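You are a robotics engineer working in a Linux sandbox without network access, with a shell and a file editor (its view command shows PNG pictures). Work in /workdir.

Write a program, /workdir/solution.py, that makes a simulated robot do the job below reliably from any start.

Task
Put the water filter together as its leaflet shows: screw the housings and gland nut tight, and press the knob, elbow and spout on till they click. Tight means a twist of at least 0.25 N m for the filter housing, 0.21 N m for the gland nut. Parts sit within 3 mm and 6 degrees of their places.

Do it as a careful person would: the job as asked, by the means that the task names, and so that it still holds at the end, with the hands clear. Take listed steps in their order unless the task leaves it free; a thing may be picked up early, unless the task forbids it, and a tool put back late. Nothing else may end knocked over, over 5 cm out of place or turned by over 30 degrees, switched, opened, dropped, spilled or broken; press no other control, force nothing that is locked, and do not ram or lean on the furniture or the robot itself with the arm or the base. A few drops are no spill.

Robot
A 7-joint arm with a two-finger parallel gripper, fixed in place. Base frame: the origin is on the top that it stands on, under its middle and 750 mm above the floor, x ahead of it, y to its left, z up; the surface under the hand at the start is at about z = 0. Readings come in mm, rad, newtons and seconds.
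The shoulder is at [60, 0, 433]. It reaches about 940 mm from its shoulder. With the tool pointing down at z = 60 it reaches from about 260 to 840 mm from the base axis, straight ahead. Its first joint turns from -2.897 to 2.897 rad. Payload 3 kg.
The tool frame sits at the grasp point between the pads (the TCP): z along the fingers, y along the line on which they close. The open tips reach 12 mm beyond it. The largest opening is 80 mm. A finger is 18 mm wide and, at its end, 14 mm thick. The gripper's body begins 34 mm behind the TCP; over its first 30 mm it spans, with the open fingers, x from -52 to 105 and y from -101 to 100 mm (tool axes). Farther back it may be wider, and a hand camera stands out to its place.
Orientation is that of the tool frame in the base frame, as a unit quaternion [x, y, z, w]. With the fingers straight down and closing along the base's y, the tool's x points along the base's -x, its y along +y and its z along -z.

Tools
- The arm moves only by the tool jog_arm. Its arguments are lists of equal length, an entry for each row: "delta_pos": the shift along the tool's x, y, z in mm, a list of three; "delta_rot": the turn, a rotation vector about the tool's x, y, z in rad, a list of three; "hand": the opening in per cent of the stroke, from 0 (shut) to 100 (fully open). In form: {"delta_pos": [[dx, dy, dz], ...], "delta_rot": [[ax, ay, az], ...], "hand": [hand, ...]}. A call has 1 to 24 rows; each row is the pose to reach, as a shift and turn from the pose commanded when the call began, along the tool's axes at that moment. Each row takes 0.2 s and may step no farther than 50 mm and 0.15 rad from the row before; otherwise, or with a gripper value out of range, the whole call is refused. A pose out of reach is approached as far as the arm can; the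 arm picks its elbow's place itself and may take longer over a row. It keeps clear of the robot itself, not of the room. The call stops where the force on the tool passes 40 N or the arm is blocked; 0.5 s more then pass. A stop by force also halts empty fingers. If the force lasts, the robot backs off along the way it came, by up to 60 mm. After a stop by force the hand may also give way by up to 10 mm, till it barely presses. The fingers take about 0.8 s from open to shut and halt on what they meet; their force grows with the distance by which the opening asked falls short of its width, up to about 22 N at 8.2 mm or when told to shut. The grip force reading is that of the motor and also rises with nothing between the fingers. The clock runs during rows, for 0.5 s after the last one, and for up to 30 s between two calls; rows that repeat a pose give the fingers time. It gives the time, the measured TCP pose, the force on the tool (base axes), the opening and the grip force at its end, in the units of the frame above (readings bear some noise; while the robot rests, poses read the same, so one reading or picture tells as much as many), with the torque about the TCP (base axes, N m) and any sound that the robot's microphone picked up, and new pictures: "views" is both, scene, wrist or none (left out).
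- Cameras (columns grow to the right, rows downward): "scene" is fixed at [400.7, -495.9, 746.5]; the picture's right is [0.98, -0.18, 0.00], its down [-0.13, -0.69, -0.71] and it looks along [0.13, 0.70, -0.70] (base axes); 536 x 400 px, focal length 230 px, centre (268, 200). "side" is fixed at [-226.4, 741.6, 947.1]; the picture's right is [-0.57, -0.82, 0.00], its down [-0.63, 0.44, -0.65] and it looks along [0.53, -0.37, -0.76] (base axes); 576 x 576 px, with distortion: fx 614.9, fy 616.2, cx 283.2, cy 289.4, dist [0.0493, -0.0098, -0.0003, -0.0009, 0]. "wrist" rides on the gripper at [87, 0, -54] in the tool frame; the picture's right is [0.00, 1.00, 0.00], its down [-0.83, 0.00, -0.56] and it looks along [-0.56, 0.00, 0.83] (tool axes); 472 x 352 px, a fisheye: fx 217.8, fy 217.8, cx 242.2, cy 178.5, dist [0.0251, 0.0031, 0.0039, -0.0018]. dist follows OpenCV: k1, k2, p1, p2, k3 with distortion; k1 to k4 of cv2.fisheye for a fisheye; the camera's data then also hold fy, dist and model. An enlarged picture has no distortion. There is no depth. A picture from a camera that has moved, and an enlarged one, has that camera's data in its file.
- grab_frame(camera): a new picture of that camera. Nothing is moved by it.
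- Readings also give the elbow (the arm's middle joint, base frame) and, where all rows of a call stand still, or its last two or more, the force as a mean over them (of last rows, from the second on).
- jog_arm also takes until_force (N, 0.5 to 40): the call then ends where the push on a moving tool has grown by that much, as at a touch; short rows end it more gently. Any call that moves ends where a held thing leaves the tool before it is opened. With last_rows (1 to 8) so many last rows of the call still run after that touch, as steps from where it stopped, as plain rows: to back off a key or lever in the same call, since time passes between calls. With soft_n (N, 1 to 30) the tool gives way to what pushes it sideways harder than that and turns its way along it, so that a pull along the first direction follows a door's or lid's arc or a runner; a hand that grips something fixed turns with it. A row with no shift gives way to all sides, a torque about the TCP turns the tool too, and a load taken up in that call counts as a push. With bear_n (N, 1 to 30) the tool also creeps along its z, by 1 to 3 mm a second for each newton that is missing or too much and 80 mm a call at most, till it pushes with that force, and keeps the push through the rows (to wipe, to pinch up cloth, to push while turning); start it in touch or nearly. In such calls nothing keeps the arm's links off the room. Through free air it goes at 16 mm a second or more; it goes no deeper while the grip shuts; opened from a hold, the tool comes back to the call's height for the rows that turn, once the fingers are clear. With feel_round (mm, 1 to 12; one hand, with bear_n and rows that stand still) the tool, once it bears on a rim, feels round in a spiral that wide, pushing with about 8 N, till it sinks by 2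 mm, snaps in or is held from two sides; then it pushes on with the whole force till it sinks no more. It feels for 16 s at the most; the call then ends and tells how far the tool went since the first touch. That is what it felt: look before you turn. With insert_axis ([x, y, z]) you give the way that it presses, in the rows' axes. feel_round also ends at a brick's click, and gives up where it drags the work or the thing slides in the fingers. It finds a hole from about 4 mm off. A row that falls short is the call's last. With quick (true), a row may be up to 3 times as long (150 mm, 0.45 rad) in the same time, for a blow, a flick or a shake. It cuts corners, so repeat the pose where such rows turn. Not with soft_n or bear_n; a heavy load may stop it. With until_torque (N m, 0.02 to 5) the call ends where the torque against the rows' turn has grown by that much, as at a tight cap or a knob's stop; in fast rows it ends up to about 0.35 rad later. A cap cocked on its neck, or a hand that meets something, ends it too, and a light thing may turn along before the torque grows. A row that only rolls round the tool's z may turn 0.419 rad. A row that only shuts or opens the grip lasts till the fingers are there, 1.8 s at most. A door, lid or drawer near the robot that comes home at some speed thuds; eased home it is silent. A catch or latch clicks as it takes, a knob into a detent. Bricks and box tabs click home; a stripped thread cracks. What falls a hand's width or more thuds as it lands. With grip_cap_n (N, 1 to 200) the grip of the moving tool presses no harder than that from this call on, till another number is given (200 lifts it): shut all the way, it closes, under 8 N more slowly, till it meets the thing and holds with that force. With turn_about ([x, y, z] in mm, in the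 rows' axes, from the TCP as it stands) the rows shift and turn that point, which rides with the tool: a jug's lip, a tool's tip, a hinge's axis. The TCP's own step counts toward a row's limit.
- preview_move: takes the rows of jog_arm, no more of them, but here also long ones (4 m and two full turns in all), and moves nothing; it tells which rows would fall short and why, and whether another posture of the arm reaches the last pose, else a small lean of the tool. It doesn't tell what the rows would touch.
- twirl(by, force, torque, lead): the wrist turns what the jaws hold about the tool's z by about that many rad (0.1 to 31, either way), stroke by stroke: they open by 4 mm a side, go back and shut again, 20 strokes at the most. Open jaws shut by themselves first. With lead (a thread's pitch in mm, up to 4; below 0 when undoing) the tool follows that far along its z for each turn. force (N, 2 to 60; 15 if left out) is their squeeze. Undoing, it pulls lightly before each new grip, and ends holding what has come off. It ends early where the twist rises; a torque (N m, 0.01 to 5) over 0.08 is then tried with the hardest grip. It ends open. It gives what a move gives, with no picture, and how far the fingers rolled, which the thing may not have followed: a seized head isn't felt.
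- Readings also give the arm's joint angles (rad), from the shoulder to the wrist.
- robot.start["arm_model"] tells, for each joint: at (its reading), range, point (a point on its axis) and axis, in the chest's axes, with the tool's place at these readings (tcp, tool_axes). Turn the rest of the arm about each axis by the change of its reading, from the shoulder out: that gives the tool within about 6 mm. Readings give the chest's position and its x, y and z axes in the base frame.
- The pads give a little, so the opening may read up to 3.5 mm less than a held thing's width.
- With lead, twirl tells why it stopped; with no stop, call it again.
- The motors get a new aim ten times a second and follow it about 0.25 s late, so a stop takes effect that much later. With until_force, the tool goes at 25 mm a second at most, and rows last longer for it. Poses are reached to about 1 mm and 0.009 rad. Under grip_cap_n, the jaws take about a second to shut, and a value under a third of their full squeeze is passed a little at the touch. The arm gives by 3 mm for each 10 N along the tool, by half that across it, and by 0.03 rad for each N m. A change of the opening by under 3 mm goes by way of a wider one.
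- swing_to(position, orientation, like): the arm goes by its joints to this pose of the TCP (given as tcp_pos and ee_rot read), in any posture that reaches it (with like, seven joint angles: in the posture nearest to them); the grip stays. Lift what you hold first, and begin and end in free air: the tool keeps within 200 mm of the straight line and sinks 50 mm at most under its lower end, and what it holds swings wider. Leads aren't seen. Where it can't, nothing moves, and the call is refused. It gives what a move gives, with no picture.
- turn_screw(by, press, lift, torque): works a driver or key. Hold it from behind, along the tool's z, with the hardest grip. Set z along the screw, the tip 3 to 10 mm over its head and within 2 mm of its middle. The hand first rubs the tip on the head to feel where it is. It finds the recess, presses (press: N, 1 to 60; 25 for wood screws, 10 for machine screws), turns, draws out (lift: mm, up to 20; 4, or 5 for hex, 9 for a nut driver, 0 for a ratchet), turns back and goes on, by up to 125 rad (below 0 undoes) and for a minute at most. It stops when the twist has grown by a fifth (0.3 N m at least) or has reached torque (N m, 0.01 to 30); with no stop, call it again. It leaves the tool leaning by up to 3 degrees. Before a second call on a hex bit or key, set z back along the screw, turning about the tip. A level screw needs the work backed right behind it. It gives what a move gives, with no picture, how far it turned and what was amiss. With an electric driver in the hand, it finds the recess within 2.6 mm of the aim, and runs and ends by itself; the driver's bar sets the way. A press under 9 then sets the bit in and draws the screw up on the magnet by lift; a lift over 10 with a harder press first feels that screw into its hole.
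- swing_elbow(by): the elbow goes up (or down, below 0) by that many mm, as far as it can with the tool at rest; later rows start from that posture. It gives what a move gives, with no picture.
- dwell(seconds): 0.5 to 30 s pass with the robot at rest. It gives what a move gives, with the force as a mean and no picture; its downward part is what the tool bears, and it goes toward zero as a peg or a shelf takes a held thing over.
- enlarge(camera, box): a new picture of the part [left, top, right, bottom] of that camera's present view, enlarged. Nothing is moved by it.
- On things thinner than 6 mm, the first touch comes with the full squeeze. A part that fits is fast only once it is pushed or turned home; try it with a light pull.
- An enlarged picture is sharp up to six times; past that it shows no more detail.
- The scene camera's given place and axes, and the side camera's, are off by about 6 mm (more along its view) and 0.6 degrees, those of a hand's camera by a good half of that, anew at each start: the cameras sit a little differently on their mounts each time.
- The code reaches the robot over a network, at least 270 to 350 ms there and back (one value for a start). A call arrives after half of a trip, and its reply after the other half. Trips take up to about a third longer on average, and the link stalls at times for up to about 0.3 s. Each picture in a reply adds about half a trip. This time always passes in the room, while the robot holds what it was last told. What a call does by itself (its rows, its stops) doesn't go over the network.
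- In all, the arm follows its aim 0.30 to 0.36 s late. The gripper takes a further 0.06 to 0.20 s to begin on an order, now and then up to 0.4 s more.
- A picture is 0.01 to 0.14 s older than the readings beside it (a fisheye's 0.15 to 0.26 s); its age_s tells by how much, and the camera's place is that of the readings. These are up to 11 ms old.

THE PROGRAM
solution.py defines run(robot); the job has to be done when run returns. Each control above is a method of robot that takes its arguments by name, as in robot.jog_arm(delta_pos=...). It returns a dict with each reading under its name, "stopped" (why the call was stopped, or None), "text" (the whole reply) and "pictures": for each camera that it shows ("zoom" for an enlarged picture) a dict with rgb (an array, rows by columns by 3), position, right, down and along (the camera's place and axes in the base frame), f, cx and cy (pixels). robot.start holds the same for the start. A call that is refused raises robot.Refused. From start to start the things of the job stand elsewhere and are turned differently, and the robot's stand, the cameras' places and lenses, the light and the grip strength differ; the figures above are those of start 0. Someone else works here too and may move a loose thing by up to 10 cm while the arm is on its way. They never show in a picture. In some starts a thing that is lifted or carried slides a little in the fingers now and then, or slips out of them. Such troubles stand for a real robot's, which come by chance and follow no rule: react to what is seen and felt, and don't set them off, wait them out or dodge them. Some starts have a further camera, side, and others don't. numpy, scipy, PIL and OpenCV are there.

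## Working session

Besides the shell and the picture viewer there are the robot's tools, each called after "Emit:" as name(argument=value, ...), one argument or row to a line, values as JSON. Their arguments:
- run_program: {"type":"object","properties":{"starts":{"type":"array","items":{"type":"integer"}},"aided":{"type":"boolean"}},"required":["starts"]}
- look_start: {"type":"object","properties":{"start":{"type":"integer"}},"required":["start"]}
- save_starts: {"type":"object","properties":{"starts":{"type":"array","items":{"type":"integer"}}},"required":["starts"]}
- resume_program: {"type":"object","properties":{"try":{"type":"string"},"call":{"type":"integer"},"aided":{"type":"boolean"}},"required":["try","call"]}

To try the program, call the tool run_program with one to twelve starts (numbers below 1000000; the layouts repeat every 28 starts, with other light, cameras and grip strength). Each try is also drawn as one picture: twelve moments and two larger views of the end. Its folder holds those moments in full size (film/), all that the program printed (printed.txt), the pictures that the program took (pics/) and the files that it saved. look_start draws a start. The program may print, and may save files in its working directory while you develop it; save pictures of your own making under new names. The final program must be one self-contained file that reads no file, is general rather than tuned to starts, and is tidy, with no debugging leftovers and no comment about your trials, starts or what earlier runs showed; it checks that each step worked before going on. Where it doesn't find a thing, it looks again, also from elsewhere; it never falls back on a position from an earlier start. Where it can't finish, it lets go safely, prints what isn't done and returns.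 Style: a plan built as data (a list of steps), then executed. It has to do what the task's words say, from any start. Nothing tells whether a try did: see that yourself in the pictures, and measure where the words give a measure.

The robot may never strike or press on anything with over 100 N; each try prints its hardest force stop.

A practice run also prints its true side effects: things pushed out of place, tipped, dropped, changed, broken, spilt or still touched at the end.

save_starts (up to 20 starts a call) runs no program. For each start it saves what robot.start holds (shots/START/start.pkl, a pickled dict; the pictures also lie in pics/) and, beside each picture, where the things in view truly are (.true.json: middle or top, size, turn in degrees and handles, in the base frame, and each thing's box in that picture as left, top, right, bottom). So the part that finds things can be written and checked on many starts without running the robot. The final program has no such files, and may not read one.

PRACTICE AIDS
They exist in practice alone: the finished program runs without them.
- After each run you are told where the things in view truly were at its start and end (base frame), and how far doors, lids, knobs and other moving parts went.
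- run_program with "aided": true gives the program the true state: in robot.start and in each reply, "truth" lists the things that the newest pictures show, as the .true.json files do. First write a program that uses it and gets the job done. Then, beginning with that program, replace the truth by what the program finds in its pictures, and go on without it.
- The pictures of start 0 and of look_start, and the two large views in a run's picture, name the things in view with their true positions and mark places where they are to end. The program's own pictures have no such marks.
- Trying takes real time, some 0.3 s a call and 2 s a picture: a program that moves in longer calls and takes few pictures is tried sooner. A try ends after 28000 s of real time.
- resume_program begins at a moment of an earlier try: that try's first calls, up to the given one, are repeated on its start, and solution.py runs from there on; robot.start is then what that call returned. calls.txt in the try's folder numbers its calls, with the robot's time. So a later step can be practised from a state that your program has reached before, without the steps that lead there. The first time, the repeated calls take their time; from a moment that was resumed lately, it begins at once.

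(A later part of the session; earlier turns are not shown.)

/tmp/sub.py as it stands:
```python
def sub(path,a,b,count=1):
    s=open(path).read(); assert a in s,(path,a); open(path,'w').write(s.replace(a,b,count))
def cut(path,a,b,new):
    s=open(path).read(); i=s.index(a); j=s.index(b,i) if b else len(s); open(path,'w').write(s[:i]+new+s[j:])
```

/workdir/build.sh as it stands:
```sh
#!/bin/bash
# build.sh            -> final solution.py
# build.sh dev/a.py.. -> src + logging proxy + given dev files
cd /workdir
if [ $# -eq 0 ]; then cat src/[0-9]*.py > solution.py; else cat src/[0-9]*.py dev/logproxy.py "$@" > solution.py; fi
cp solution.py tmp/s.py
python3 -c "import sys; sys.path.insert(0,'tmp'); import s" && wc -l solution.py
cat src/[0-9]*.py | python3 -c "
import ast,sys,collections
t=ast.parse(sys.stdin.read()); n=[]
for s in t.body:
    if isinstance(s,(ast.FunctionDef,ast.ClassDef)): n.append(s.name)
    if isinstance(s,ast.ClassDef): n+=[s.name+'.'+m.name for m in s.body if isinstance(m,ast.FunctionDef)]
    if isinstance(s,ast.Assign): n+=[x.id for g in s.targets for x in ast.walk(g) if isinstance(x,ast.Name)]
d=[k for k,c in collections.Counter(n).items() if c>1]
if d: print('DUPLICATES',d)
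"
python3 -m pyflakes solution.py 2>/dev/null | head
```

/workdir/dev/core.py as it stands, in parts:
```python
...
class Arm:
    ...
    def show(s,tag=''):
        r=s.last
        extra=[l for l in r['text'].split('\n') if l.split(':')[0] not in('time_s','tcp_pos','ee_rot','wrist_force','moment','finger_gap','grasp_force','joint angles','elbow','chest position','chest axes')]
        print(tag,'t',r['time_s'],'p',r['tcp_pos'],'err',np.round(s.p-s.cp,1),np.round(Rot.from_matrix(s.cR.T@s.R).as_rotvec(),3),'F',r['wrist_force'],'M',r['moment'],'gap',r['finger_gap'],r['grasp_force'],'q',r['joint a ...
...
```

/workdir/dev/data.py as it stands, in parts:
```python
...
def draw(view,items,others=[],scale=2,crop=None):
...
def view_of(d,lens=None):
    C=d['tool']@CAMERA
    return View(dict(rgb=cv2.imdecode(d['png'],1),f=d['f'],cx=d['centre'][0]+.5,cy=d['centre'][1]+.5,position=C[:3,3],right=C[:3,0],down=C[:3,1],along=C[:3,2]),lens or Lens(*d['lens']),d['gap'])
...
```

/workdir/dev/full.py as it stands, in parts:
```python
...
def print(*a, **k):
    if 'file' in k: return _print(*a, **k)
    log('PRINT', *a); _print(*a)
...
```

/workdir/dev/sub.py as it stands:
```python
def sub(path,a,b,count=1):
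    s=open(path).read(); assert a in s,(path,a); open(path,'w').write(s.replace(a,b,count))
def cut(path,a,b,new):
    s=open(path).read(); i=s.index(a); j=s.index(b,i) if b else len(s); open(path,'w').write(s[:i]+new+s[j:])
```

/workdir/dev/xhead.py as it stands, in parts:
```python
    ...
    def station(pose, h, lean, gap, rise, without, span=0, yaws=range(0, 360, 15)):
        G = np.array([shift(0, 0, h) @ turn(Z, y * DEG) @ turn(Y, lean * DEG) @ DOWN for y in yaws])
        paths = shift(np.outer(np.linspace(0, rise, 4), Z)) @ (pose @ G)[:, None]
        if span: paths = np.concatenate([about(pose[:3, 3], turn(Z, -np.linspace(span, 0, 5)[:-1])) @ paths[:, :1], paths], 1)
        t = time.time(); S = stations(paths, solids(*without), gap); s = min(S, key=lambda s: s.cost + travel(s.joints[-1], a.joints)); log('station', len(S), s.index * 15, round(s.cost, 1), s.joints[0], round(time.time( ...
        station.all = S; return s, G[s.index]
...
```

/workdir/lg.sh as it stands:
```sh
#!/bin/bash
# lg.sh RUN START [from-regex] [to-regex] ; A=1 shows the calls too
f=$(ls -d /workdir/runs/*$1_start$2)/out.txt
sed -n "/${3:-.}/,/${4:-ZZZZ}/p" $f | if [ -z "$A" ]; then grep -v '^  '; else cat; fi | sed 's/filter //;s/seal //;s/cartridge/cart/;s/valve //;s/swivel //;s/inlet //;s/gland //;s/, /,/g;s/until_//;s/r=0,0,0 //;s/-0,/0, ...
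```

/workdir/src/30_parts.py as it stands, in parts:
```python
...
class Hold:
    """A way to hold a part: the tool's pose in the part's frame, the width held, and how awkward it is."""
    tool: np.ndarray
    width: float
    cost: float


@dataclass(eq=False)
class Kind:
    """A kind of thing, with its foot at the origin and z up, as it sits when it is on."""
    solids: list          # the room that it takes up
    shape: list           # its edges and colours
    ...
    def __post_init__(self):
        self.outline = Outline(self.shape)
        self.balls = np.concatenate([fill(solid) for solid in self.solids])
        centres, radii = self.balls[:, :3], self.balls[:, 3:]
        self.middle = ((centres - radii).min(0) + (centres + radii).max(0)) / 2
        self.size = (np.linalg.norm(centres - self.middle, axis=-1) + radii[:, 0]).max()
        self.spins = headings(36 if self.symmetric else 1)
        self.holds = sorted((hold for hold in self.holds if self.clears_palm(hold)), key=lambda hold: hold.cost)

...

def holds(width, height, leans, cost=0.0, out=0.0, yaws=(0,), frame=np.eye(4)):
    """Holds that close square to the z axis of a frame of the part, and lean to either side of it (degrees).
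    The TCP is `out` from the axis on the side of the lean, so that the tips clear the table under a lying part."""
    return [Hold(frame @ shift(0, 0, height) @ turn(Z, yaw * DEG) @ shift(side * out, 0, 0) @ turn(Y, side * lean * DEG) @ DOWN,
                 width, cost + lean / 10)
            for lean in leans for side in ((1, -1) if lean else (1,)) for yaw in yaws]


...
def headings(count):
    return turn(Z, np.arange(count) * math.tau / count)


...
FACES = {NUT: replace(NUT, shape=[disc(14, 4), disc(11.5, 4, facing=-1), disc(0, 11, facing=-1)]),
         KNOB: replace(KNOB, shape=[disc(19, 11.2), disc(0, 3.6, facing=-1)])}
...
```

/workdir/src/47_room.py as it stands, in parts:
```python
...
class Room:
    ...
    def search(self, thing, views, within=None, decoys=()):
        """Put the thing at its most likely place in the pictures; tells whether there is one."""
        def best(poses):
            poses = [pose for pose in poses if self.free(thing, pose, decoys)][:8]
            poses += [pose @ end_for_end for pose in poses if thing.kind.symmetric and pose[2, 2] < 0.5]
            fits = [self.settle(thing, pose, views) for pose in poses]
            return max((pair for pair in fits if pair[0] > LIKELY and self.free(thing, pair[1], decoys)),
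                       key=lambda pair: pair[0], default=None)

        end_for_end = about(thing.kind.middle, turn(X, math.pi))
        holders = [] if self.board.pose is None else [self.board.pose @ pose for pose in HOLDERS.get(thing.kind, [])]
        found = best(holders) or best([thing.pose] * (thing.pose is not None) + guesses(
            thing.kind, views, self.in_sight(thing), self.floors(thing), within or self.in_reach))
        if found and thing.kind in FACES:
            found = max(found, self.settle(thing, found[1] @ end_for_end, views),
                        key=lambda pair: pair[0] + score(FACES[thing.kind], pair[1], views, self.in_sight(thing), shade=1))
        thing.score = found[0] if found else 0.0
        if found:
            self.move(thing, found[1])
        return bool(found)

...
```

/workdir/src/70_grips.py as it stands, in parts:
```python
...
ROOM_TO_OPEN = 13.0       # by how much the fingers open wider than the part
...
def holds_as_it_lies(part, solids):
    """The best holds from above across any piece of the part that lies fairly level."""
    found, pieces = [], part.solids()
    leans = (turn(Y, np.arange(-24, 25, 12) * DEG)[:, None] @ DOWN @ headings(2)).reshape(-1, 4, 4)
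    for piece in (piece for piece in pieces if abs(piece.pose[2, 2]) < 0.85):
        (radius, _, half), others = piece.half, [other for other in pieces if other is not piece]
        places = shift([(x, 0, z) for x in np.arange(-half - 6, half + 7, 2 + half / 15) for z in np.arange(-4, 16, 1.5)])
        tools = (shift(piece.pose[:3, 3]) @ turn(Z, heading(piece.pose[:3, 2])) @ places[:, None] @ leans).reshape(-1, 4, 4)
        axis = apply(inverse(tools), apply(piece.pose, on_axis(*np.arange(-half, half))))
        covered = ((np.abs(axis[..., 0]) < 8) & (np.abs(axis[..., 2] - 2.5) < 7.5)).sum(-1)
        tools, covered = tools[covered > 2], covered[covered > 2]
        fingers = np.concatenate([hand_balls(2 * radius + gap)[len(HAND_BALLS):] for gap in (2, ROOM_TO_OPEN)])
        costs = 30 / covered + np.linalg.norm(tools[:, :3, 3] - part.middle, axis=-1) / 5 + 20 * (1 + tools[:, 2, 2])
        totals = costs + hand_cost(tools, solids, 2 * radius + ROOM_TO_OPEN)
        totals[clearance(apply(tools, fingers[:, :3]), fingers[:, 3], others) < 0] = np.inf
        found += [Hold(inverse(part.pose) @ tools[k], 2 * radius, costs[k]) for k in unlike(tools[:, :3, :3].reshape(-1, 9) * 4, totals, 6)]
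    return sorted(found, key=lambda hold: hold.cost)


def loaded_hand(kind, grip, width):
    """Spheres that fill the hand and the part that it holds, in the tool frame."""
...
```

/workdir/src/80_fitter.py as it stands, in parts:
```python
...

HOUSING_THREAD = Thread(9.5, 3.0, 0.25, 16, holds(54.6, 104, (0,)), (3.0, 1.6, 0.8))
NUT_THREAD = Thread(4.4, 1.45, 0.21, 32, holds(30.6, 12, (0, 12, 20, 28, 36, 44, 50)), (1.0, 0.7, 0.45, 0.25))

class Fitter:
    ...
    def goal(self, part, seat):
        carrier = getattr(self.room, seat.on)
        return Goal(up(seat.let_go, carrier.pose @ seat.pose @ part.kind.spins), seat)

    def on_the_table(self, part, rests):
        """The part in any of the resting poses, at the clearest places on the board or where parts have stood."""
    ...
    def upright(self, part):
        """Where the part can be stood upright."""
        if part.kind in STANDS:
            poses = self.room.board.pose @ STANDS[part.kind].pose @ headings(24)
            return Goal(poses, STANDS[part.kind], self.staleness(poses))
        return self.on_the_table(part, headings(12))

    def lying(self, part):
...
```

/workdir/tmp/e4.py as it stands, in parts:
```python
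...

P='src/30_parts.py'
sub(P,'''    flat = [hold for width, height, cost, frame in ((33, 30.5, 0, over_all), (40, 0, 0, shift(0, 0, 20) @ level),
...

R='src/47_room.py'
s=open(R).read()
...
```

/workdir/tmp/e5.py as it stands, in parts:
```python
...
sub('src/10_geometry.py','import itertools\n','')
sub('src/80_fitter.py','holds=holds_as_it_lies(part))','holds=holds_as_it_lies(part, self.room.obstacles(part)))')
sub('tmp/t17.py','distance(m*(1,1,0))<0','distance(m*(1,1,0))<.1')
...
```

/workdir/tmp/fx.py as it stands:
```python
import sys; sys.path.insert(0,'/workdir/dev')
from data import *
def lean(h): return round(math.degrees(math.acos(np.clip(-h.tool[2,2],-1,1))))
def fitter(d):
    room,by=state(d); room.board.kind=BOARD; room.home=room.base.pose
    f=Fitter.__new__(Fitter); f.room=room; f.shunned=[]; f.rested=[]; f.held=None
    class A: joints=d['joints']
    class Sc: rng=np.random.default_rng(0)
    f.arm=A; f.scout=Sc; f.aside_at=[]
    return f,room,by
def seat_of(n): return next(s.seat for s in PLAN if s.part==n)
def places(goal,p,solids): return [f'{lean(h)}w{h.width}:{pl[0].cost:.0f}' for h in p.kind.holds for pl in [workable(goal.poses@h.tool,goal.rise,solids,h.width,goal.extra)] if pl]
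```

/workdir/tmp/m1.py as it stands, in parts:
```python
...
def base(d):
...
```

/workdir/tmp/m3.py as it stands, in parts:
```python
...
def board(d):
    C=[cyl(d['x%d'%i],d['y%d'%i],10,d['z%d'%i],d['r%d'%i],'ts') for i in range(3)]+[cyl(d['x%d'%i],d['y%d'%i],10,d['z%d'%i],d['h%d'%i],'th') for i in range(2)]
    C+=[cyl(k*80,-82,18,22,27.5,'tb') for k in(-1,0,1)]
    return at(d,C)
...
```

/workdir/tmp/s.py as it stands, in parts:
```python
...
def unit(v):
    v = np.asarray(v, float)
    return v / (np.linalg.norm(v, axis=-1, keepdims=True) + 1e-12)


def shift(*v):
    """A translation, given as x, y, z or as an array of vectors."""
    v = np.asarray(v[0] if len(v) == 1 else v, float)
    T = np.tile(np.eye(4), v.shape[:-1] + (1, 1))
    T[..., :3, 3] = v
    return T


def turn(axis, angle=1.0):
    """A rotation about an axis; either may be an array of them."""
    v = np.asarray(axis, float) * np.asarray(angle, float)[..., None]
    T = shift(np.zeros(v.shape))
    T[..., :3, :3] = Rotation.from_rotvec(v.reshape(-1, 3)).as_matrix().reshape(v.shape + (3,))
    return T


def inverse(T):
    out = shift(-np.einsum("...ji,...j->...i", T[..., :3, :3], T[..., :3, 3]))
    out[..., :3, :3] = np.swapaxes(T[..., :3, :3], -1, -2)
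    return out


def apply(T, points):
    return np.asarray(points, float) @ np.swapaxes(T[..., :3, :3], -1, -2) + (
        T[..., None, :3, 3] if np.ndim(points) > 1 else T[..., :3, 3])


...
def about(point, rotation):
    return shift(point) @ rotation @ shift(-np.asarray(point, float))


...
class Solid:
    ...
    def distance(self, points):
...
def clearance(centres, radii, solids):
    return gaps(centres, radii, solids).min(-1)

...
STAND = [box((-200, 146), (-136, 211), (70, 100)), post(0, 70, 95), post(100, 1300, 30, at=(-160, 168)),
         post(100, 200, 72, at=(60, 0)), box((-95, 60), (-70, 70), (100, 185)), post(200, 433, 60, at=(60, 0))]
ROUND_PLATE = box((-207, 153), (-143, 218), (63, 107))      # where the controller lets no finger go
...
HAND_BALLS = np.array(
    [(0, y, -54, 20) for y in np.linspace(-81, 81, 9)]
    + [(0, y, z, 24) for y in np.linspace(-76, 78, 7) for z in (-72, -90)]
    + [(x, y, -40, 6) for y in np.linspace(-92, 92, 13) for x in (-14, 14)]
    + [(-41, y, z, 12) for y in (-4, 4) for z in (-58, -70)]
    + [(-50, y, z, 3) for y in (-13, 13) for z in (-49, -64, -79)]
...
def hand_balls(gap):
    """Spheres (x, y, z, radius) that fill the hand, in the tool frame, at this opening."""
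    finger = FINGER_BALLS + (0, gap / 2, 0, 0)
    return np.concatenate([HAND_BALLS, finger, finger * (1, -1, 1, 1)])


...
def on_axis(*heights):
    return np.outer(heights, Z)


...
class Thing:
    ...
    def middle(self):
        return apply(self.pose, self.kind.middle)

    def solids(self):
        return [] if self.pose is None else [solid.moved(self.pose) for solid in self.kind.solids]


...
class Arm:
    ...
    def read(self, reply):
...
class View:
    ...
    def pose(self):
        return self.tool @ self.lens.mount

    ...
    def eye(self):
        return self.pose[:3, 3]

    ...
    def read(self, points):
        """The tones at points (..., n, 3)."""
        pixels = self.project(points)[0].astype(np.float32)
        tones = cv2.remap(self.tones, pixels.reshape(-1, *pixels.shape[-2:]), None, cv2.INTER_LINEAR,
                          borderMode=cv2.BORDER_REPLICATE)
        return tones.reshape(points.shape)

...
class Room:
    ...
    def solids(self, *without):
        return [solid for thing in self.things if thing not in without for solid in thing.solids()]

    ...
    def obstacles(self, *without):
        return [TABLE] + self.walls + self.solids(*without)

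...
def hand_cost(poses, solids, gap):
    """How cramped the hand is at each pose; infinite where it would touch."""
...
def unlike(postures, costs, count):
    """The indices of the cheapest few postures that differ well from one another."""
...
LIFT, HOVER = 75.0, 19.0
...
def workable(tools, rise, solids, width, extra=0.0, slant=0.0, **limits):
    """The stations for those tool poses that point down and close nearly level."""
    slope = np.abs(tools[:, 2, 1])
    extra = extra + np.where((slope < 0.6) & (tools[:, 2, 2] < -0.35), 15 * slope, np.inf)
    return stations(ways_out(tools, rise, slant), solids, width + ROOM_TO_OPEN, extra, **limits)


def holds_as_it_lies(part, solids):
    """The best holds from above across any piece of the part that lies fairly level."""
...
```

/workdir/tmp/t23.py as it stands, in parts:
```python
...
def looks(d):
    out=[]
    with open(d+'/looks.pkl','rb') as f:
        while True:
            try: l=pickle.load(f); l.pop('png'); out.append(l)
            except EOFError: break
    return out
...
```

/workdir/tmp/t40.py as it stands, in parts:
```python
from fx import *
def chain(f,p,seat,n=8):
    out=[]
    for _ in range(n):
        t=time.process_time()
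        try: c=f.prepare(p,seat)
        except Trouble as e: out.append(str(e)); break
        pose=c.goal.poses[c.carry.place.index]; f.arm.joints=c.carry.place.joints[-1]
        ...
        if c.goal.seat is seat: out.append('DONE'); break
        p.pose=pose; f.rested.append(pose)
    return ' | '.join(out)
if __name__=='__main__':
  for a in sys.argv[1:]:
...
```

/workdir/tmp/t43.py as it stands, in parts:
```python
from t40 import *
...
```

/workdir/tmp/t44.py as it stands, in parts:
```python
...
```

```bash
cd /workdir && python3 - <<'E'
import sys; sys.path.insert(0,'dev')
from sub import *
p='src/30_parts.py'
sub(p,'''        self.spins = headings(36 if self.symmetric else 1)
''','''        self.spins, self.end_for_end = headings(36 if self.symmetric else 1), about(self.middle, turn(X, math.pi))
''')
p='src/47_room.py'
sub(p,'''        end_for_end = about(thing.kind.middle, turn(X, math.pi))
''','')
sub(p,'pose @ end_for_end','pose @ thing.kind.end_for_end')
sub(p,'found[1] @ end_for_end','found[1] @ thing.kind.end_for_end')
p='src/80_fitter.py'
sub(p,'''        """Where the part can be stood upright."""''','''        """Where the part can be stood upright, a short one on its head as well."""''')
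sub(p,'''        return self.on_the_table(part, headings(12))
''','''        ways_up = [np.eye(4)] + [part.kind.end_for_end] * (part.kind in FACES)
        return self.on_the_table(part, np.concatenate([headings(12) @ way for way in ways_up]))
''')
E
./build.sh; cd tmp; python3 t43.py | grep -v '^[0-9(]'
```

```text
2022 solution.py
   180w31>table[-92, -404]h-150y0z-1 c65 3s | 120w31>table[-85, -404]h-45y0z0 c45 4s | 30w31>base[113, -226]h75y0z1 c14 0s | DONE
   150w28>table[115, -174]h-90y0z-1 c101 2s | 120w28>table[732, 209]h-99y0z0 c51 6s | 45w28>base[325, -14]h85y-0z1 c18 1s | DONE
   60w28>base[324, -15]h-85y0z1 c20 1s | DONE
```

```bash
cd /workdir && ./lg.sh 046 52 'STEP valve sp' 'END' | cut -c1-170 | head -24
```

```text
STEP spindle #423 t1134 cpu 60
SRCH #431 spindle True s0.80 (363.5,-285.1,7.0 y-3 t90.0) err [-1.3,-0.1,-0.0] tilt 90 views 2 cpu 1.2
PREP spindle at (363.5,-285.1,7.0 y-3 t90.0) err [-1.3,-0.1,-0.0] tilt 90 cost 48 lean 90 w14 to table cpu 2
CONF #435 spindle True s1.00 moved 0.7 (364.1,-285.4,7.0 y-92 t90.0) err [-0.7,-0.4,-0.0] tilt 90
CONF #438 spindle True s1.00 moved 0.4 (364.5,-285.7,7.0 y-91 t90.0) err [-0.5,-0.8,0.0] tilt 90
GRIP spindle True gap 13.0 of 14 force 27.8
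MOVED #442 spindle [365.0,-264.0,80.0] -> [223.0,-443.0,17.0] tilt 90 tcp [ 197. -471.  168.]
PRINT spindle: the valve spindle slipped out of the fingers
LOCA #450 base {'widely': True} s0.70 by [-0.1 -0. ] 0.24 riders [-0.8,-0.2,0.0] [0.1,0.8,0.0] [-0.1,-0.2,0.0]
LOCA #457 board {'widely': True} s0.65 by [-0.7  0.5] 0.07 riders 
LOCA #464 board  s0.49 by [0.5 0.3] -0.07 riders 
SRCH #464 spindle True s0.83 (240.0,-456.4,17.0 y-128 t90.0) err [-0.3,0.2,-0.0] tilt 90 views 2 cpu 1.0
PRINT spindle: the hand cannot get at the valve spindle
LOCA #473 base {'widely': True} s0.67 by [-0.1 -0.2] -0.12 riders [-0.6,-0.4,0.0] [0.0,0.6,0.0] [-0.3,-0.3,0.0]
LOCA #480 board {'widely': True} s0.65 by [-0.3 -0.6] 0.12 riders 
LOCA #486 board  s0.35 by [0.1 0.3] -0.12 riders 
SRCH #486 spindle True s0.84 (239.6,-456.6,17.0 y51 t90.0) err [-0.6,0.1,-0.0] tilt 90 views 2 cpu 1.2
PRINT spindle: the hand cannot get at the valve spindle
LOCA #495 base {'widely': True} s0.66 by [-0.1  0.1] -0.04 riders [-0.6,-0.3,0.0] [-0.0,0.7,0.0] [-0.4,-0.2,0.0]
LOCA #502 board {'widely': True} s0.64 by [-0.3 -0.2] 0.12 riders 
LOCA #509 board  s0.36 by [0.4 0.1] -0.13 riders 
SRCH #509 spindle True s0.84 (239.7,-456.5,17.0 y51 t90.0) err [-0.5,0.2,-0.0] tilt 90 views 2 cpu 1.1
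PRINT spindle: the hand cannot get at the valve spindle
PRINT Stopped: the spindle has been tried 4 times
```

```bash
cd /workdir && cat > tmp/t46.py <<'E'
from t40 import *
L=looks('046',52); d=L[467] if 467 in L else L[min(k for k in L if k>464)]
f,room,by=fitter(d); p=by['valve spindle']; solids=room.obstacles(p)
print(show(p.pose),p.pose[:3,2],apply(inverse(room.board.pose),apply(p.pose,on_axis(0,44))),show(room.board.pose))
print([(lean(h),h.width,round(h.cost)) for h in holds_as_it_lies(p,solids)])
print(' picks',[f'{lean(h)}w{h.width}:{pl[0].cost:.0f}' for h in p.kind.holds for pl in [workable(p.pose@p.kind.spins@h.tool,LIFT,solids,h.width)] if pl])
V=[view_of(L[k]) for k in (460,464) if k in L]
cv2.imwrite('a.png',np.hstack([draw(v,[(p.kind,p.pose)],scale=1) for v in V])[...,::-1])
print(chain(f,p,seat_of(p.name)))
E
cd tmp; python3 t46.py
```

```text
(240.0,-456.4,17.0) yaw -128.4 tilt 90 [-0.78  0.62 -0.  ] [[ 52.76 -37.72  17.  ]
 [ 27.33 -73.63  17.  ]] (280.4,-405.8,-0.0) yaw -93.0 tilt 0
[]
 picks []
the hand cannot get at the valve spindle
```

View /workdir/tmp/a.png

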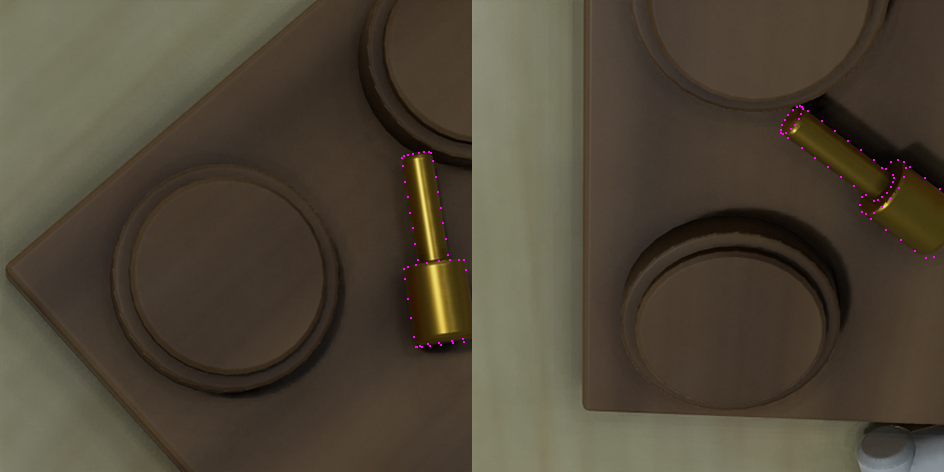

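```bash
cd /workdir && python3 - <<'E'
import sys; sys.path.insert(0,'dev')
from sub import *
p='src/30_parts.py'
sub(p,'''    """A way to hold a part: the tool's pose in the part's frame, the width held, and how awkward it is."""
    tool: np.ndarray
    width: float
    cost: float
''','''    """A way to hold a part: the tool's pose in the part's frame, the width held, and how awkward it is."""
    tool: np.ndarray
    width: float
    cost: float
    spare: float = 13.0   # by how much the fingers open wider than the part

    @property
    def opening(self):
        return self.width + self.spare
''')
E
grep -n "ROOM_TO_OPEN\|\.width\|workable" src/*.py | cut -c1-200
for r in 030 033 036 038 040 041 042 043 044 045 046; do ls -d runs/*${r}_start* 2>/dev/null | while read d; do echo "$r $(stat -c %Y $d) $(wc -l < $d/calls.txt)"; done | awk '{n++; s+=$3; if($3>m)m=$3; if($2>t)t=$2; if(!u||$2<u)u=$2} END{if(n)print $1,n,"starts, calls",s,"max",m,strftime("%H:%M",u,1),strftime("%H:%M",t,1)}'; done
```

```text
src/30_parts.py:24:        return self.width + self.spare
src/70_grips.py:5:ROOM_TO_OPEN = 13.0       # by how much the fingers open wider than the part
src/70_grips.py:53:def workable(tools, rise, solids, width, extra=0.0, slant=0.0, **limits):
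src/70_grips.py:57:    return stations(ways_out(tools, rise, slant), solids, width + ROOM_TO_OPEN, extra, **limits)
src/70_grips.py:71:        fingers = np.concatenate([hand_balls(2 * radius + gap)[len(HAND_BALLS):] for gap in (2, ROOM_TO_OPEN)])
src/70_grips.py:73:        totals = costs + hand_cost(tools, solids, 2 * radius + ROOM_TO_OPEN)
src/70_grips.py:91:        picks = workable(poses @ hold.tool, LIFT, solids, hold.width)
src/70_grips.py:93:            picks = workable(poses @ hold.tool, LIFT, solids, hold.width, 2.0, slant=1.0)
src/70_grips.py:94:        places = picks and workable(goal.poses @ hold.tool, goal.rise, solids, hold.width, goal.extra)
src/70_grips.py:108:        family = tolled(stations(pick.poses[None], solids, hold.width + ROOM_TO_OPEN))
src/70_grips.py:110:        carry = carrying(family, place, solids, loaded_hand(part.kind, hold.tool, hold.width), rng)
src/70_grips.py:123:        for station in workable(poses @ hold.tool, np.where(there, goal.rise, LIFT), solids, hold.width, most=len(poses), each=1):
src/70_grips.py:141:                for station in stations(paths, solids, hold.width + 9, most=40):
src/80_fitter.py:36:        self.held = self.grip = self.width = self.taken_at = None
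src/80_fitter.py:109:            arm.fingers(hold.width + ROOM_TO_OPEN)
src/80_fitter.py:127:            arm.fingers(hold.width + ROOM_TO_OPEN)
src/80_fitter.py:139:        if not -4.5 < self.arm.gap - hold.width < 2:
src/80_fitter.py:143:        self.held, self.width, self.taken_at = part, hold.width, self.arm.pose
src/80_fitter.py:151:        if "left the tool" in arm.stopped or arm.gap < self.width - 5:
src/80_fitter.py:159:        here, balls = Station(0, arm.pose[None], arm.joints[None], 0.0), loaded_hand(self.held.kind, self.grip, self.width)
src/80_fitter.py:160:        places = workable(goal.poses @ self.grip, goal.rise, solids, self.width, goal.extra)
src/80_fitter.py:262:        arm, solids, balls = self.arm, self.held.solids(), hand_balls(self.width + ROOM_TO_OPEN)
src/80_fitter.py:263:        arm.fingers(self.width + ROOM_TO_OPEN)
src/80_fitter.py:333:        begin, opening, twists = inverse(base.pose) @ station.poses[6], hold.width + 9, []
src/80_fitter.py:346:            if abs(arm.gap - hold.width) > 5:
src/80_fitter.py:366:        return any(workable(goal.poses @ hold.tool, goal.rise, solids, hold.width) for hold in part.kind.holds)
src/80_fitter.py:394:        arm.fingers(hold.width + 9)
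src/80_fitter.py:400:        arm.fingers(hold.width + 9)
src/90_plan.py:50:        arm.fingers(arm.gap + ROOM_TO_OPEN)
030 1 starts, calls 52 max 52 12:12 12:12
033 12 starts, calls 9850 max 1000 12:52 13:51
036 1 starts, calls 110 max 110 14:04 14:04
038 1 starts, calls 184 max 184 14:15 14:15
040 1 starts, calls 156 max 156 14:49 14:49
041 8 starts, calls 6197 max 1300 15:58 16:57
042 9 starts, calls 293 max 33 17:10 17:11
043 1 starts, calls 683 max 683 17:57 17:57
044 12 starts, calls 7741 max 1096 18:06 19:22
045 4 starts, calls 3746 max 1123 20:19 20:33
046 12 starts, calls 10164 max 1343 21:34 22:49
```

```bash
cd /workdir && python3 - <<'E'
import sys,re; sys.path.insert(0,'dev')
from sub import *
p='src/70_grips.py'
sub(p,'ROOM_TO_OPEN = 13.0       # by how much the fingers open wider than the part\n','')
sub(p,'def workable(tools, rise, solids, width, extra','def workable(tools, rise, solids, opening, extra')
sub(p,'solids, width + ROOM_TO_OPEN, extra','solids, opening, extra')
s=open(p).read()
s=s.replace('solids, hold.width + ROOM_TO_OPEN','solids, hold.opening').replace('solids, hold.width + 9','solids, hold.opening').replace('solids, hold.width','solids, hold.opening')
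open(p,'w').write(s)
cut(p,'        fingers = np.concatenate([hand_balls(2 * radius + gap)','    return sorted(found','''        costs = 30 / covered + np.linalg.norm(tools[:, :3, 3] - part.middle, axis=-1) / 5 + 20 * (1 + tools[:, 2, 2])
        for spare, dearer in ((Hold.spare, 0), (4.0, 8)):
            fingers = np.concatenate([hand_balls(2 * radius + gap)[len(HAND_BALLS):] for gap in (2, spare)])
            totals = costs + hand_cost(tools, solids, 2 * radius + spare)
            totals[clearance(apply(tools, fingers[:, :3]), fingers[:, 3], others) < 0] = np.inf
            found += [Hold(inverse(part.pose) @ tools[k], 2 * radius, costs[k] + dearer, spare)
                      for k in unlike(tools[:, :3, :3].reshape(-1, 9) * 4, totals, 6)]
''')
p='src/80_fitter.py'
s=open(p).read()
s=s.replace('hold.width + ROOM_TO_OPEN','hold.opening').replace('self.width + ROOM_TO_OPEN','self.hold.opening').replace('hold.width + 9','hold.opening')
s=s.replace('self.held = self.grip = self.width = self.taken_at','self.held = self.hold = self.grip = self.taken_at').replace('self.held, self.width, self.taken_at = part, hold.width,','self.held, self.hold, self.taken_at = part, hold,')
s=s.replace('solids, self.width, goal.extra','solids, self.hold.opening, goal.extra').replace('self.width','self.hold.width').replace('goal.rise, solids, hold.width)','goal.rise, solids, hold.opening)')
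s=s.replace('''        begin, opening, twists = inverse(base.pose) @ station.poses[6], hold.opening, []''','''        begin, opening, twists = inverse(base.pose) @ station.poses[6], hold.opening, []''')
s=s.replace('holds(54.6, 104, (0,)), (3.0','holds(54.6, 104, (0,), spare=9), (3.0').replace('36, 44, 50)), (1.0','36, 44, 50), spare=9), (1.0')
open(p,'w').write(s)
p='src/30_parts.py'
sub(p,'yaws=(0,), frame=np.eye(4)):','yaws=(0,), frame=np.eye(4), spare=Hold.spare):')
sub(p,'width, cost + lean / 10)','width, cost + lean / 10, spare)')
sub('src/90_plan.py','arm.gap + ROOM_TO_OPEN','arm.gap + Hold.spare')
for f in ('tmp/fx.py','tmp/t44.py','tmp/t46.py'):
    s=open(f).read(); open(f,'w').write(s.replace('solids,h.width','solids,h.opening'))
E
./build.sh; grep -n "opening" src/70* src/80* | cut -c1-170; cd tmp; python3 t46.py
```

```text
2028 solution.py
src/70_grips.py:52:def workable(tools, rise, solids, opening, extra=0.0, slant=0.0, **limits):
src/70_grips.py:56:    return stations(ways_out(tools, rise, slant), solids, opening, extra, **limits)
src/70_grips.py:92:        picks = workable(poses @ hold.tool, LIFT, solids, hold.opening)
src/70_grips.py:94:            picks = workable(poses @ hold.tool, LIFT, solids, hold.opening, 2.0, slant=1.0)
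src/70_grips.py:95:        places = picks and workable(goal.poses @ hold.tool, goal.rise, solids, hold.opening, goal.extra)
src/70_grips.py:109:        family = tolled(stations(pick.poses[None], solids, hold.opening))
src/70_grips.py:124:        for station in workable(poses @ hold.tool, np.where(there, goal.rise, LIFT), solids, hold.opening, most=len(poses), each=1):
src/70_grips.py:142:                for station in stations(paths, solids, hold.opening, most=40):
src/80_fitter.py:109:            arm.fingers(hold.opening)
src/80_fitter.py:127:            arm.fingers(hold.opening)
src/80_fitter.py:160:        places = workable(goal.poses @ self.grip, goal.rise, solids, self.hold.opening, goal.extra)
src/80_fitter.py:262:        arm, solids, balls = self.arm, self.held.solids(), hand_balls(self.hold.opening)
src/80_fitter.py:263:        arm.fingers(self.hold.opening)
src/80_fitter.py:333:        begin, opening, twists = inverse(base.pose) @ station.poses[6], hold.opening, []
src/80_fitter.py:335:        arm.fingers(opening)
src/80_fitter.py:345:            arm.jog(rows, [opening] * (len(rows) - 1) + [0], grip_cap_n=thread.squeeze)
src/80_fitter.py:356:        arm.fingers(opening)
src/80_fitter.py:366:        return any(workable(goal.poses @ hold.tool, goal.rise, solids, hold.opening) for hold in part.kind.holds)
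src/80_fitter.py:394:        arm.fingers(hold.opening)
src/80_fitter.py:400:        arm.fingers(hold.opening)
(240.0,-456.4,17.0) yaw -128.4 tilt 90 [-0.78  0.62 -0.  ] [[ 52.76 -37.72  17.  ]
 [ 27.33 -73.63  17.  ]] (280.4,-405.8,-0.0) yaw -93.0 tilt 0
[(102, np.float64(7.0), 12), (102, np.float64(7.0), 12), (90, np.float64(7.0), 12), (90, np.float64(7.0), 12), (78, np.float64(7.0), 12), (78, np.float64(7.0), 12), (102, np.float64(14.0), 16), (66, np.float64(14.0), 17), (78, np.float64(14.0), 17), (78, np.float64(14.0), 17), (90, np.float64(14.0), 17), (90, np.float64(14.0), 17)]
 picks []
90w7>table[283, -404]h-128y1z-0 c222 4s | 60w7>base[239, -172]h-99y-0z1 c29 1s | DONE
```

```bash
cd /workdir && cat > tmp/t47.py <<'E'
from t40 import *
import collections
seed=int(sys.argv[1]); rng=np.random.default_rng(seed); T=time.time(); budget=float(sys.argv[2])
states=[]
for st in (30,33,34,37,38,40,43,44,47,52,141)[seed%2::2]:
    L=looks('046',st); seen=set()
    for k in sorted(L):
        d=L[k]
        if d['step'] and d['step'] not in seen and not d['held']: seen.add(d['step']); d=dict(d); d.pop('png'); states.append((st,d))
    del L
def drop(room,p,seat):
    kind=p.kind; a=p.middle; b=(room.base.pose@seat.pose)[:3,3]
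    obst=STAND+room.solids(p)+room.walls; C,R=kind.balls[:,:3],kind.balls[:,3]
    def gap(P): return clearance(apply(P[None],C),R,obst)[0]
    for _ in range(200):
        c=a+rng.uniform(0,1)*(b-a)+rng.normal(0,60,3); c[2]=0
        rests=list(kind.rests[kind.rests[:,2,2]<.5]) or [np.eye(4)]
        r=rests[rng.integers(len(rests))]
        if kind in FACES and rng.random()<.6: r=[np.eye(4),kind.end_for_end][rng.integers(2)]
        r=turn(Z,rng.uniform(0,7))@r; r=shift(-apply(r,kind.middle)*(1,1,0))@r
        lv=10 if room.board.solids()[0].distance(c+5*Z)<0 else 0
        P=shift(c+lv*Z)@r
        if gap(P)<-0.5 or ROUND_PLATE.distance(c+80*Z)<0: continue
        if abs(P[2,2])<.5 and kind.symmetric and rng.random()<.7:
            v=unit(np.cross(P[:3,2],Z))*rng.choice([-1,1])
            for _ in range(int(rng.uniform(0,150))):
                if gap(shift(v)@P)<-0.5: break
                P=shift(v)@P
            if lv and room.board.solids()[0].distance(apply(P,kind.middle)*(1,1,0)+5*Z)>0: continue
        return P
N=collections.Counter(); F=collections.Counter(); out=[]
while time.time()-T<budget:
    st,d=states[rng.integers(len(states))]; f,room,by=fitter(d); p=by[d['step']]
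    if p.pose is None: continue
    P=drop(room,p,seat_of(p.name))
    if P is None: continue
    p.pose=P; solids=room.obstacles(p); key=p.name.split()[-1] if not p.name[-1].isdigit() else p.name.split()[-2]
    ok=any(workable(p.pose@p.kind.spins@h.tool,LIFT,solids,h.opening,slant=s,most=4) for h in p.kind.holds for s in (0,)) or any(workable(p.pose[None]@h.tool,LIFT,solids,h.opening,slant=s,most=4) for h in holds_as_it_lies(p,solids) for s in (0,1))
    N[key]+=1
    if not ok:
        F[key]+=1; C=apply(P[None],p.kind.balls[:,:3]); R=p.kind.balls[:,3]
        g=sorted([(clearance(C,R,[s for s in t.solids() if not (t is room.board and s.half[0]>100 and P[2,3]>9 and p.middle[2]-p.kind.balls[:,3].max()>9)])[0],t.name) for t in room.things if t is not p]+[(clearance(C,R,room.walls)[0],'wall'),(ROUND_PLATE.distance(p.middle*(1,1,0)+80*Z),'plate')])[:3]
        print(st,p.name,p.middle.round(),'up' if P[2,2]>.5 else 'down' if P[2,2]<-.5 else 'lying',[(round(a),n) for a,n in g if a<45],flush=True); out.append((st,d,P))
print({k:f'{F[k]}/{N[k]}' for k in N}); pickle.dump(out,open(f'fails{seed}.pkl','wb'))
E
cd tmp; export OMP_NUM_THREADS=1; (python3 t47.py 0 150 > a.txt &  python3 t47.py 1 150 >b.txt; wait); cat a.txt b.txt | cut -c1-150 | sort -k2,3 | awk 'NR%3==0 || /^\{/'
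```

```text
{'ring': '90/284', 'cartridge': '50/269', 'housing': '25/286', 'spout': '1/73', 'spindle': '26/101', 'knob': '17/66', 'elbow': '6/54', 'nut': '11/86'}
{'ring': '99/305', 'elbow': '6/73', 'housing': '29/253', 'cartridge': '50/252', 'spindle': '19/94', 'nut': '21/97', 'knob': '18/76', 'spout': '0/50'}
141 black cartridge [ 91. 285.  18.] lying [(0, 'filter base')]
141 black cartridge [177. 295.  18.] lying [(0, 'filter base'), (17, 'filter housing 2'), (38, 'seal ring 1')]
33 black cartridge [575. -16.  18.] lying [(0, 'leaflet')]
34 black cartridge [150.  12.  18.] lying [(-3, 'plate')]
37 black cartridge [418. 273.  18.] lying [(0, 'leaflet')]
37 black cartridge [436. 241.  18.] lying [(0, 'leaflet')]
38 black cartridge [192. -20.  18.] lying [(17, 'filter base'), (39, 'plate')]
38 black cartridge [223.  13.  18.] lying [(18, 'filter base'), (29, 'filter housing 3')]
40 black cartridge [169. 535.  18.] lying [(0, 'filter housing 3'), (0, 'filter base')]
43 black cartridge [ 337. -150.   18.] lying [(0, 'filter base'), (30, 'seal ring 1'), (36, 'filter housing 3')]
52 black cartridge [178.  32.  18.] lying [(1, 'filter base'), (25, 'plate'), (30, 'seal ring 1')]
141 filter housing 3 [ 15. 249.  28.] lying [(28, 'filter base'), (31, 'plate')]
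30 filter housing 3 [ 95. 126.  28.] lying [(-17, 'plate')]
30 filter housing 3 [157.  -9.  28.] lying [(4, 'plate'), (29, 'filter base')]
30 filter housing 3 [197.  70.  28.] lying [(44, 'plate')]
33 filter housing 3 [123. 130.  28.] lying [(-17, 'plate')]
33 filter housing 3 [154. -29.  28.] lying [(1, 'plate'), (20, 'filter base')]
33 filter housing 3 [179.  12.  28.] lying [(26, 'plate'), (30, 'filter base')]
33 filter housing 3 [257.  -0.  28.] lying [(0, 'filter base'), (28, 'seal ring 2'), (29, 'filter housing 2')]
37 filter housing 3 [ 72. 240.  28.] lying [(22, 'plate')]
38 filter housing 2 [ 279. -215.   28.] lying [(0, 'filter base'), (27, 'seal ring 3'), (32, 'seal ring 2')]
38 filter housing 2 [ 371. -224.   28.] lying [(0, 'leaflet')]
38 filter housing 3 [155.  12.  28.] lying [(2, 'plate')]
38 filter housing 3 [228.  41.  28.] lying [(16, 'filter base')]
40 filter housing 1 [196. 830.  28.] lying []
43 filter housing 3 [ 356. -299.   28.] lying [(0, 'leaflet')]
44 filter housing 2 [443. 190.  28.] lying [(0, 'filter base'), (31, 'seal ring 1'), (31, 'filter housing 1')]
47 filter housing 3 [351. -41.  28.] lying [(0, 'filter base'), (34, 'seal ring 3')]
52 filter housing 1 [125. 213.  28.] lying [(-5, 'plate'), (45, 'filter base')]
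141 gland nut [669. 364.  17.] down [(11, 'board'), (19, 'swivel spout'), (26, 'valve knob')]
30 gland nut [  72. -174.   16.] lying [(29, 'filter base'), (31, 'plate')]
34 gland nut [   7. -114.   16.] lying [(-17, 'plate')]
34 gland nut [ 102. -163.   16.] lying [(0, 'board'), (18, 'filter base'), (20, 'plate')]
34 gland nut [205. -76.  16.] lying [(0, 'filter base'), (30, 'seal ring 3'), (31, 'filter housing 3')]
37 gland nut [188. -97.  16.] lying [(0, 'filter base'), (28, 'valve spindle'), (35, 'plate')]
38 gland nut [ 215. -306.   16.] lying [(34, 'filter base')]
40 gland nut [408. -10.  17.] up [(4, 'board'), (12, 'swivel spout')]
43 gland nut [  30. -493.   26.] lying [(4, 'board'), (10, 'swivel spout')]
43 gland nut [ 307. -585.   15.] lying [(21, 'leaflet'), (42, 'wall')]
47 gland nut [ 177. -139.   16.] lying [(0, 'board'), (16, 'filter base'), (24, 'plate')]
33 inlet elbow [ 127. -162.    8.] lying [(0, 'filter base'), (19, 'plate'), (24, 'board')]
33 inlet elbow [260.  27.   8.] lying [(22, 'filter base')]
40 inlet elbow [171. 293.   8.] lying [(17, 'filter base')]
47 inlet elbow [179. 160.   8.] lying [(12, 'filter base'), (26, 'plate')]
141 orange cartridge [354. 393.  18.] lying [(0, 'leaflet')]
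33 orange cartridge [169.   6.  18.] lying [(0, 'filter housing 3'), (16, 'plate')]
37 orange cartridge [428. 115.  18.] lying [(0, 'leaflet'), (35, 'valve spindle')]
38 orange cartridge [ 384. -105.   18.] lying [(0, 'filter base'), (45, 'seal ring 1')]
40 orange cartridge [103. 852.  18.] lying [(31, 'filter housing 1')]
43 orange cartridge [ 501. -160.   18.] lying [(0, 'leaflet')]
47 orange cartridge [173.  32.  18.] lying [(8, 'filter base'), (20, 'plate'), (40, 'seal ring 2')]
47 orange cartridge [451.  60.  18.] lying [(0, 'leaflet')]
52 orange cartridge [147. 174.  18.] lying [(-6, 'plate'), (26, 'filter base')]
52 orange cartridge [185.  64.  18.] lying [(0, 'filter base'), (32, 'plate'), (35, 'seal ring 1')]
141 seal ring 1 [154.  71.   2.] up [(1, 'plate'), (21, 'white cartridge')]
141 seal ring 1 [518. 227.  12.] up [(0, 'board'), (9, 'seal ring 2'), (15, 'filter base')]
30 seal ring 1 [  50. -170.    2.] up [(27, 'plate'), (28, 'filter base')]
30 seal ring 2 [  67. -161.    2.] up [(18, 'plate'), (22, 'filter base')]
30 seal ring 2 [  95. -144.    2.] up [(1, 'plate'), (15, 'filter base')]
30 seal ring 3 [   6. -192.    2.] up [(25, 'board'), (44, 'filter base')]
30 seal ring 3 [  28. -185.    2.] up [(29, 'board'), (33, 'filter base'), (42, 'plate')]
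30 seal ring 3 [  69. -181.    2.] up [(6, 'filter base'), (38, 'plate')]
33 seal ring 1 [  31. -143.    2.] up [(0, 'plate'), (27, 'board'), (41, 'seal ring 2')]
33 seal ring 2 [  23. -172.    2.] up [(13, 'board'), (29, 'plate'), (41, 'valve knob')]
33 seal ring 2 [179. -68.   2.] up [(7, 'filter base'), (26, 'plate')]
33 seal ring 2 [206. -52.   2.] up [(0, 'filter base'), (36, 'filter housing 3')]
33 seal ring 3 [  28. -156.    2.] up [(13, 'plate'), (21, 'board')]
33 seal ring 3 [  80. -146.    2.] up [(3, 'plate'), (5, 'board'), (26, 'filter base')]
34 seal ring 2 [  32. -163.    2.] up [(0, 'gland nut'), (19, 'board'), (20, 'plate')]
34 seal ring 2 [ 145. -234.   12.] up [(1, 'board'), (10, 'filter base')]
34 seal ring 2 [175. -75.   2.] up [(6, 'filter base'), (22, 'plate')]
34 seal ring 2 [187. -68.   2.] up [(3, 'filter base'), (34, 'plate')]
34 seal ring 2 [214. -30.   2.] up [(10, 'filter base')]
37 seal ring 1 [ 145. -150.    2.] up [(3, 'board'), (7, 'plate'), (42, 'filter base')]
37 seal ring 1 [ 173. -118.    2.] up [(8, 'filter base'), (20, 'plate'), (27, 'board')]
37 seal ring 1 [ 193. -141.    2.] up [(1, 'board'), (2, 'filter base'), (40, 'plate')]
37 seal ring 1 [158.  92.   2.] up [(5, 'plate'), (24, 'filter base')]
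37 seal ring 1 [175. -39.   2.] up [(8, 'filter base'), (22, 'plate')]
37 seal ring 1 [180.  20.   2.] up [(2, 'filter base'), (27, 'plate')]
37 seal ring 2 [ 167. -113.    2.] up [(14, 'plate'), (15, 'filter base'), (32, 'board')]
37 seal ring 2 [165. -27.   2.] up [(12, 'plate'), (18, 'filter base')]
37 seal ring 2 [364.  60.   2.] up [(16, 'valve spindle'), (17, 'filter base')]
37 seal ring 3 [ 332. -324.   12.] up [(14, 'board'), (20, 'swivel spout'), (28, 'valve knob')]
37 seal ring 3 [169. -76.   2.] up [(13, 'filter base'), (16, 'plate')]
38 seal ring 1 [ 154. -100.    2.] up [(1, 'plate'), (3, 'filter base')]
38 seal ring 1 [164. -89.   2.] up [(4, 'filter base'), (11, 'plate')]
38 seal ring 2 [  36. -165.    2.] up [(22, 'plate'), (41, 'filter base')]
38 seal ring 2 [  57. -183.    2.] up [(13, 'filter base'), (33, 'board'), (40, 'plate')]
38 seal ring 2 [182. -65.   2.] up [(8, 'filter base'), (29, 'plate')]
38 seal ring 3 [  64. -154.    2.] up [(11, 'plate'), (28, 'filter base')]
40 seal ring 1 [158. 145.   2.] up [(5, 'plate'), (7, 'board'), (25, 'seal ring 3')]
40 seal ring 1 [172. 211.   2.] up [(10, 'filter base'), (19, 'plate'), (31, 'board')]
40 seal ring 2 [160. -93.   2.] up [(7, 'plate'), (9, 'board')]
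40 seal ring 3 [106. 258.   2.] up [(40, 'plate')]
40 seal ring 3 [148. 223.   2.] up [(5, 'plate'), (34, 'filter base')]
40 seal ring 3 [182. 217.   2.] up [(0, 'filter base'), (29, 'plate'), (35, 'board')]
43 seal ring 2 [  45. -449.   12.] up [(30, 'board'), (36, 'swivel spout')]
43 seal ring 2 [  81. -146.    2.] up [(3, 'plate'), (23, 'filter base')]
43 seal ring 2 [ 256. -270.    2.] up [(4, 'filter housing 3'), (24, 'filter base')]
43 seal ring 3 [  40. -184.    2.] up [(25, 'filter base'), (32, 'board'), (41, 'plate')]
43 seal ring 3 [ -29. -179.    2.] up [(18, 'valve knob'), (36, 'plate')]
44 seal ring 1 [ 267. -225.   12.] up [(27, 'board'), (40, 'gland nut')]
44 seal ring 1 [407. 216.   2.] up [(2, 'filter housing 2')]
44 seal ring 1 [605. 112.   2.] up [(2, 'filter base'), (4, 'orange cartridge')]
44 seal ring 2 [301. -96.  12.] up [(1, 'board'), (1, 'valve spindle'), (2, 'filter base')]
44 seal ring 3 [195.   9.   2.] up [(22, 'board'), (42, 'plate')]
47 seal ring 1 [ 112. -145.    2.] up [(2, 'plate'), (37, 'board')]
47 seal ring 1 [ 174. -123.    2.] up [(2, 'board'), (9, 'filter base'), (21, 'plate')]
47 seal ring 1 [180.  -3.   2.] up [(2, 'filter base'), (27, 'plate')]
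47 seal ring 2 [ 156. -118.    2.] up [(3, 'plate'), (13, 'board'), (27, 'filter base')]
47 seal ring 2 [156.  58.   2.] up [(3, 'plate'), (28, 'filter base')]
47 seal ring 2 [172. -21.   2.] up [(11, 'filter base'), (19, 'plate')]
47 seal ring 3 [ 124. -148.    2.] up [(5, 'plate'), (25, 'board')]
47 seal ring 3 [ 161. -116.    2.] up [(8, 'plate'), (13, 'board'), (22, 'filter base')]
52 seal ring 1 [163.  62.   2.] up [(10, 'plate'), (19, 'filter base')]
52 seal ring 2 [ 156. -140.    2.] up [(3, 'plate'), (28, 'filter base')]
52 seal ring 2 [170. -34.   2.] up [(13, 'filter base'), (17, 'plate')]
40 swivel spout [154. -25.   5.] lying [(1, 'plate'), (11, 'board')]
141 valve knob [666. 321.  19.] down [(6, 'board'), (10, 'swivel spout')]
141 valve knob [687. 517.  14.] lying []
33 valve knob [  47. -186.   14.] lying [(0, 'board'), (43, 'plate')]
33 valve knob [ -22. -187.    9.] down [(44, 'plate')]
33 valve knob [ 107. -166.    9.] down [(6, 'filter base'), (13, 'board'), (23, 'plate')]
33 valve knob [172. -98.   9.] up [(2, 'filter base'), (19, 'plate'), (38, 'gland nut')]
34 valve knob [ -40. -163.    9.] down [(20, 'plate')]
34 valve knob [-104. -172.   14.] lying [(29, 'plate')]
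37 valve knob [ 247. -138.   14.] lying [(0, 'filter base'), (13, 'board'), (38, 'gland nut')]
38 valve knob [-118. -159.   14.] lying [(16, 'plate')]
43 valve knob [  48. -232.   14.] lying [(0, 'filter base'), (13, 'board'), (42, 'gland nut')]
141 valve spindle [598. 192.  17.] lying [(0, 'board')]
33 valve spindle [ 306. -279.    7.] lying []
33 valve spindle [ 402. -161.    7.] lying []
33 valve spindle [254.  -2.   7.] lying [(7, 'filter base'), (42, 'seal ring 2'), (44, 'filter housing 2')]
34 valve spindle [ 168. -396.   17.] lying [(27, 'board'), (33, 'leaflet')]
34 valve spindle [ 304. -184.    7.] lying [(19, 'filter base')]
37 valve spindle [389.  22.   7.] lying []
38 valve spindle [  70. -196.    7.] lying [(10, 'filter base'), (37, 'board')]
40 valve spindle [260.  23.  17.] lying [(0, 'board')]
43 valve spindle [ 151. -314.    7.] lying [(0, 'filter base'), (19, 'inlet elbow'), (20, 'board')]
44 valve spindle [154.  41.   7.] lying [(1, 'plate')]
44 valve spindle [441. -70.   7.] lying [(27, 'filter base')]
47 valve spindle [ 178. -312.    7.] lying [(0, 'board')]
52 valve spindle [ 226. -279.    7.] lying [(0, 'board')]
52 valve spindle [ 332. -159.    7.] lying [(2, 'filter base'), (39, 'valve knob')]
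141 white cartridge [  8. 171.  18.] lying [(-17, 'plate')]
141 white cartridge [193.  58.  18.] lying [(40, 'plate')]
33 white cartridge [370. 172.  18.] lying [(18, 'orange cartridge'), (37, 'filter base')]
34 white cartridge [515. 209.  18.] lying [(0, 'filter housing 2'), (36, 'filter housing 3')]
37 white cartridge [428. 183.  18.] lying [(0, 'leaflet')]
37 white cartridge [435. 171.  18.] lying [(0, 'leaflet')]
38 white cartridge [ 624. -156.   18.] lying [(39, 'leaflet')]
40 white cartridge [429. 529.  18.] lying [(13, 'leaflet')]
43 white cartridge [ 450. -183.   18.] lying [(21, 'leaflet')]
47 white cartridge [ 27. 178.  18.] lying [(-17, 'plate')]
52 white cartridge [225. 231.  18.] lying [(0, 'orange cartridge'), (4, 'black cartridge'), (42, 'filter base')]
52 white cartridge [401. 157.  18.] lying [(29, 'leaflet')]
```

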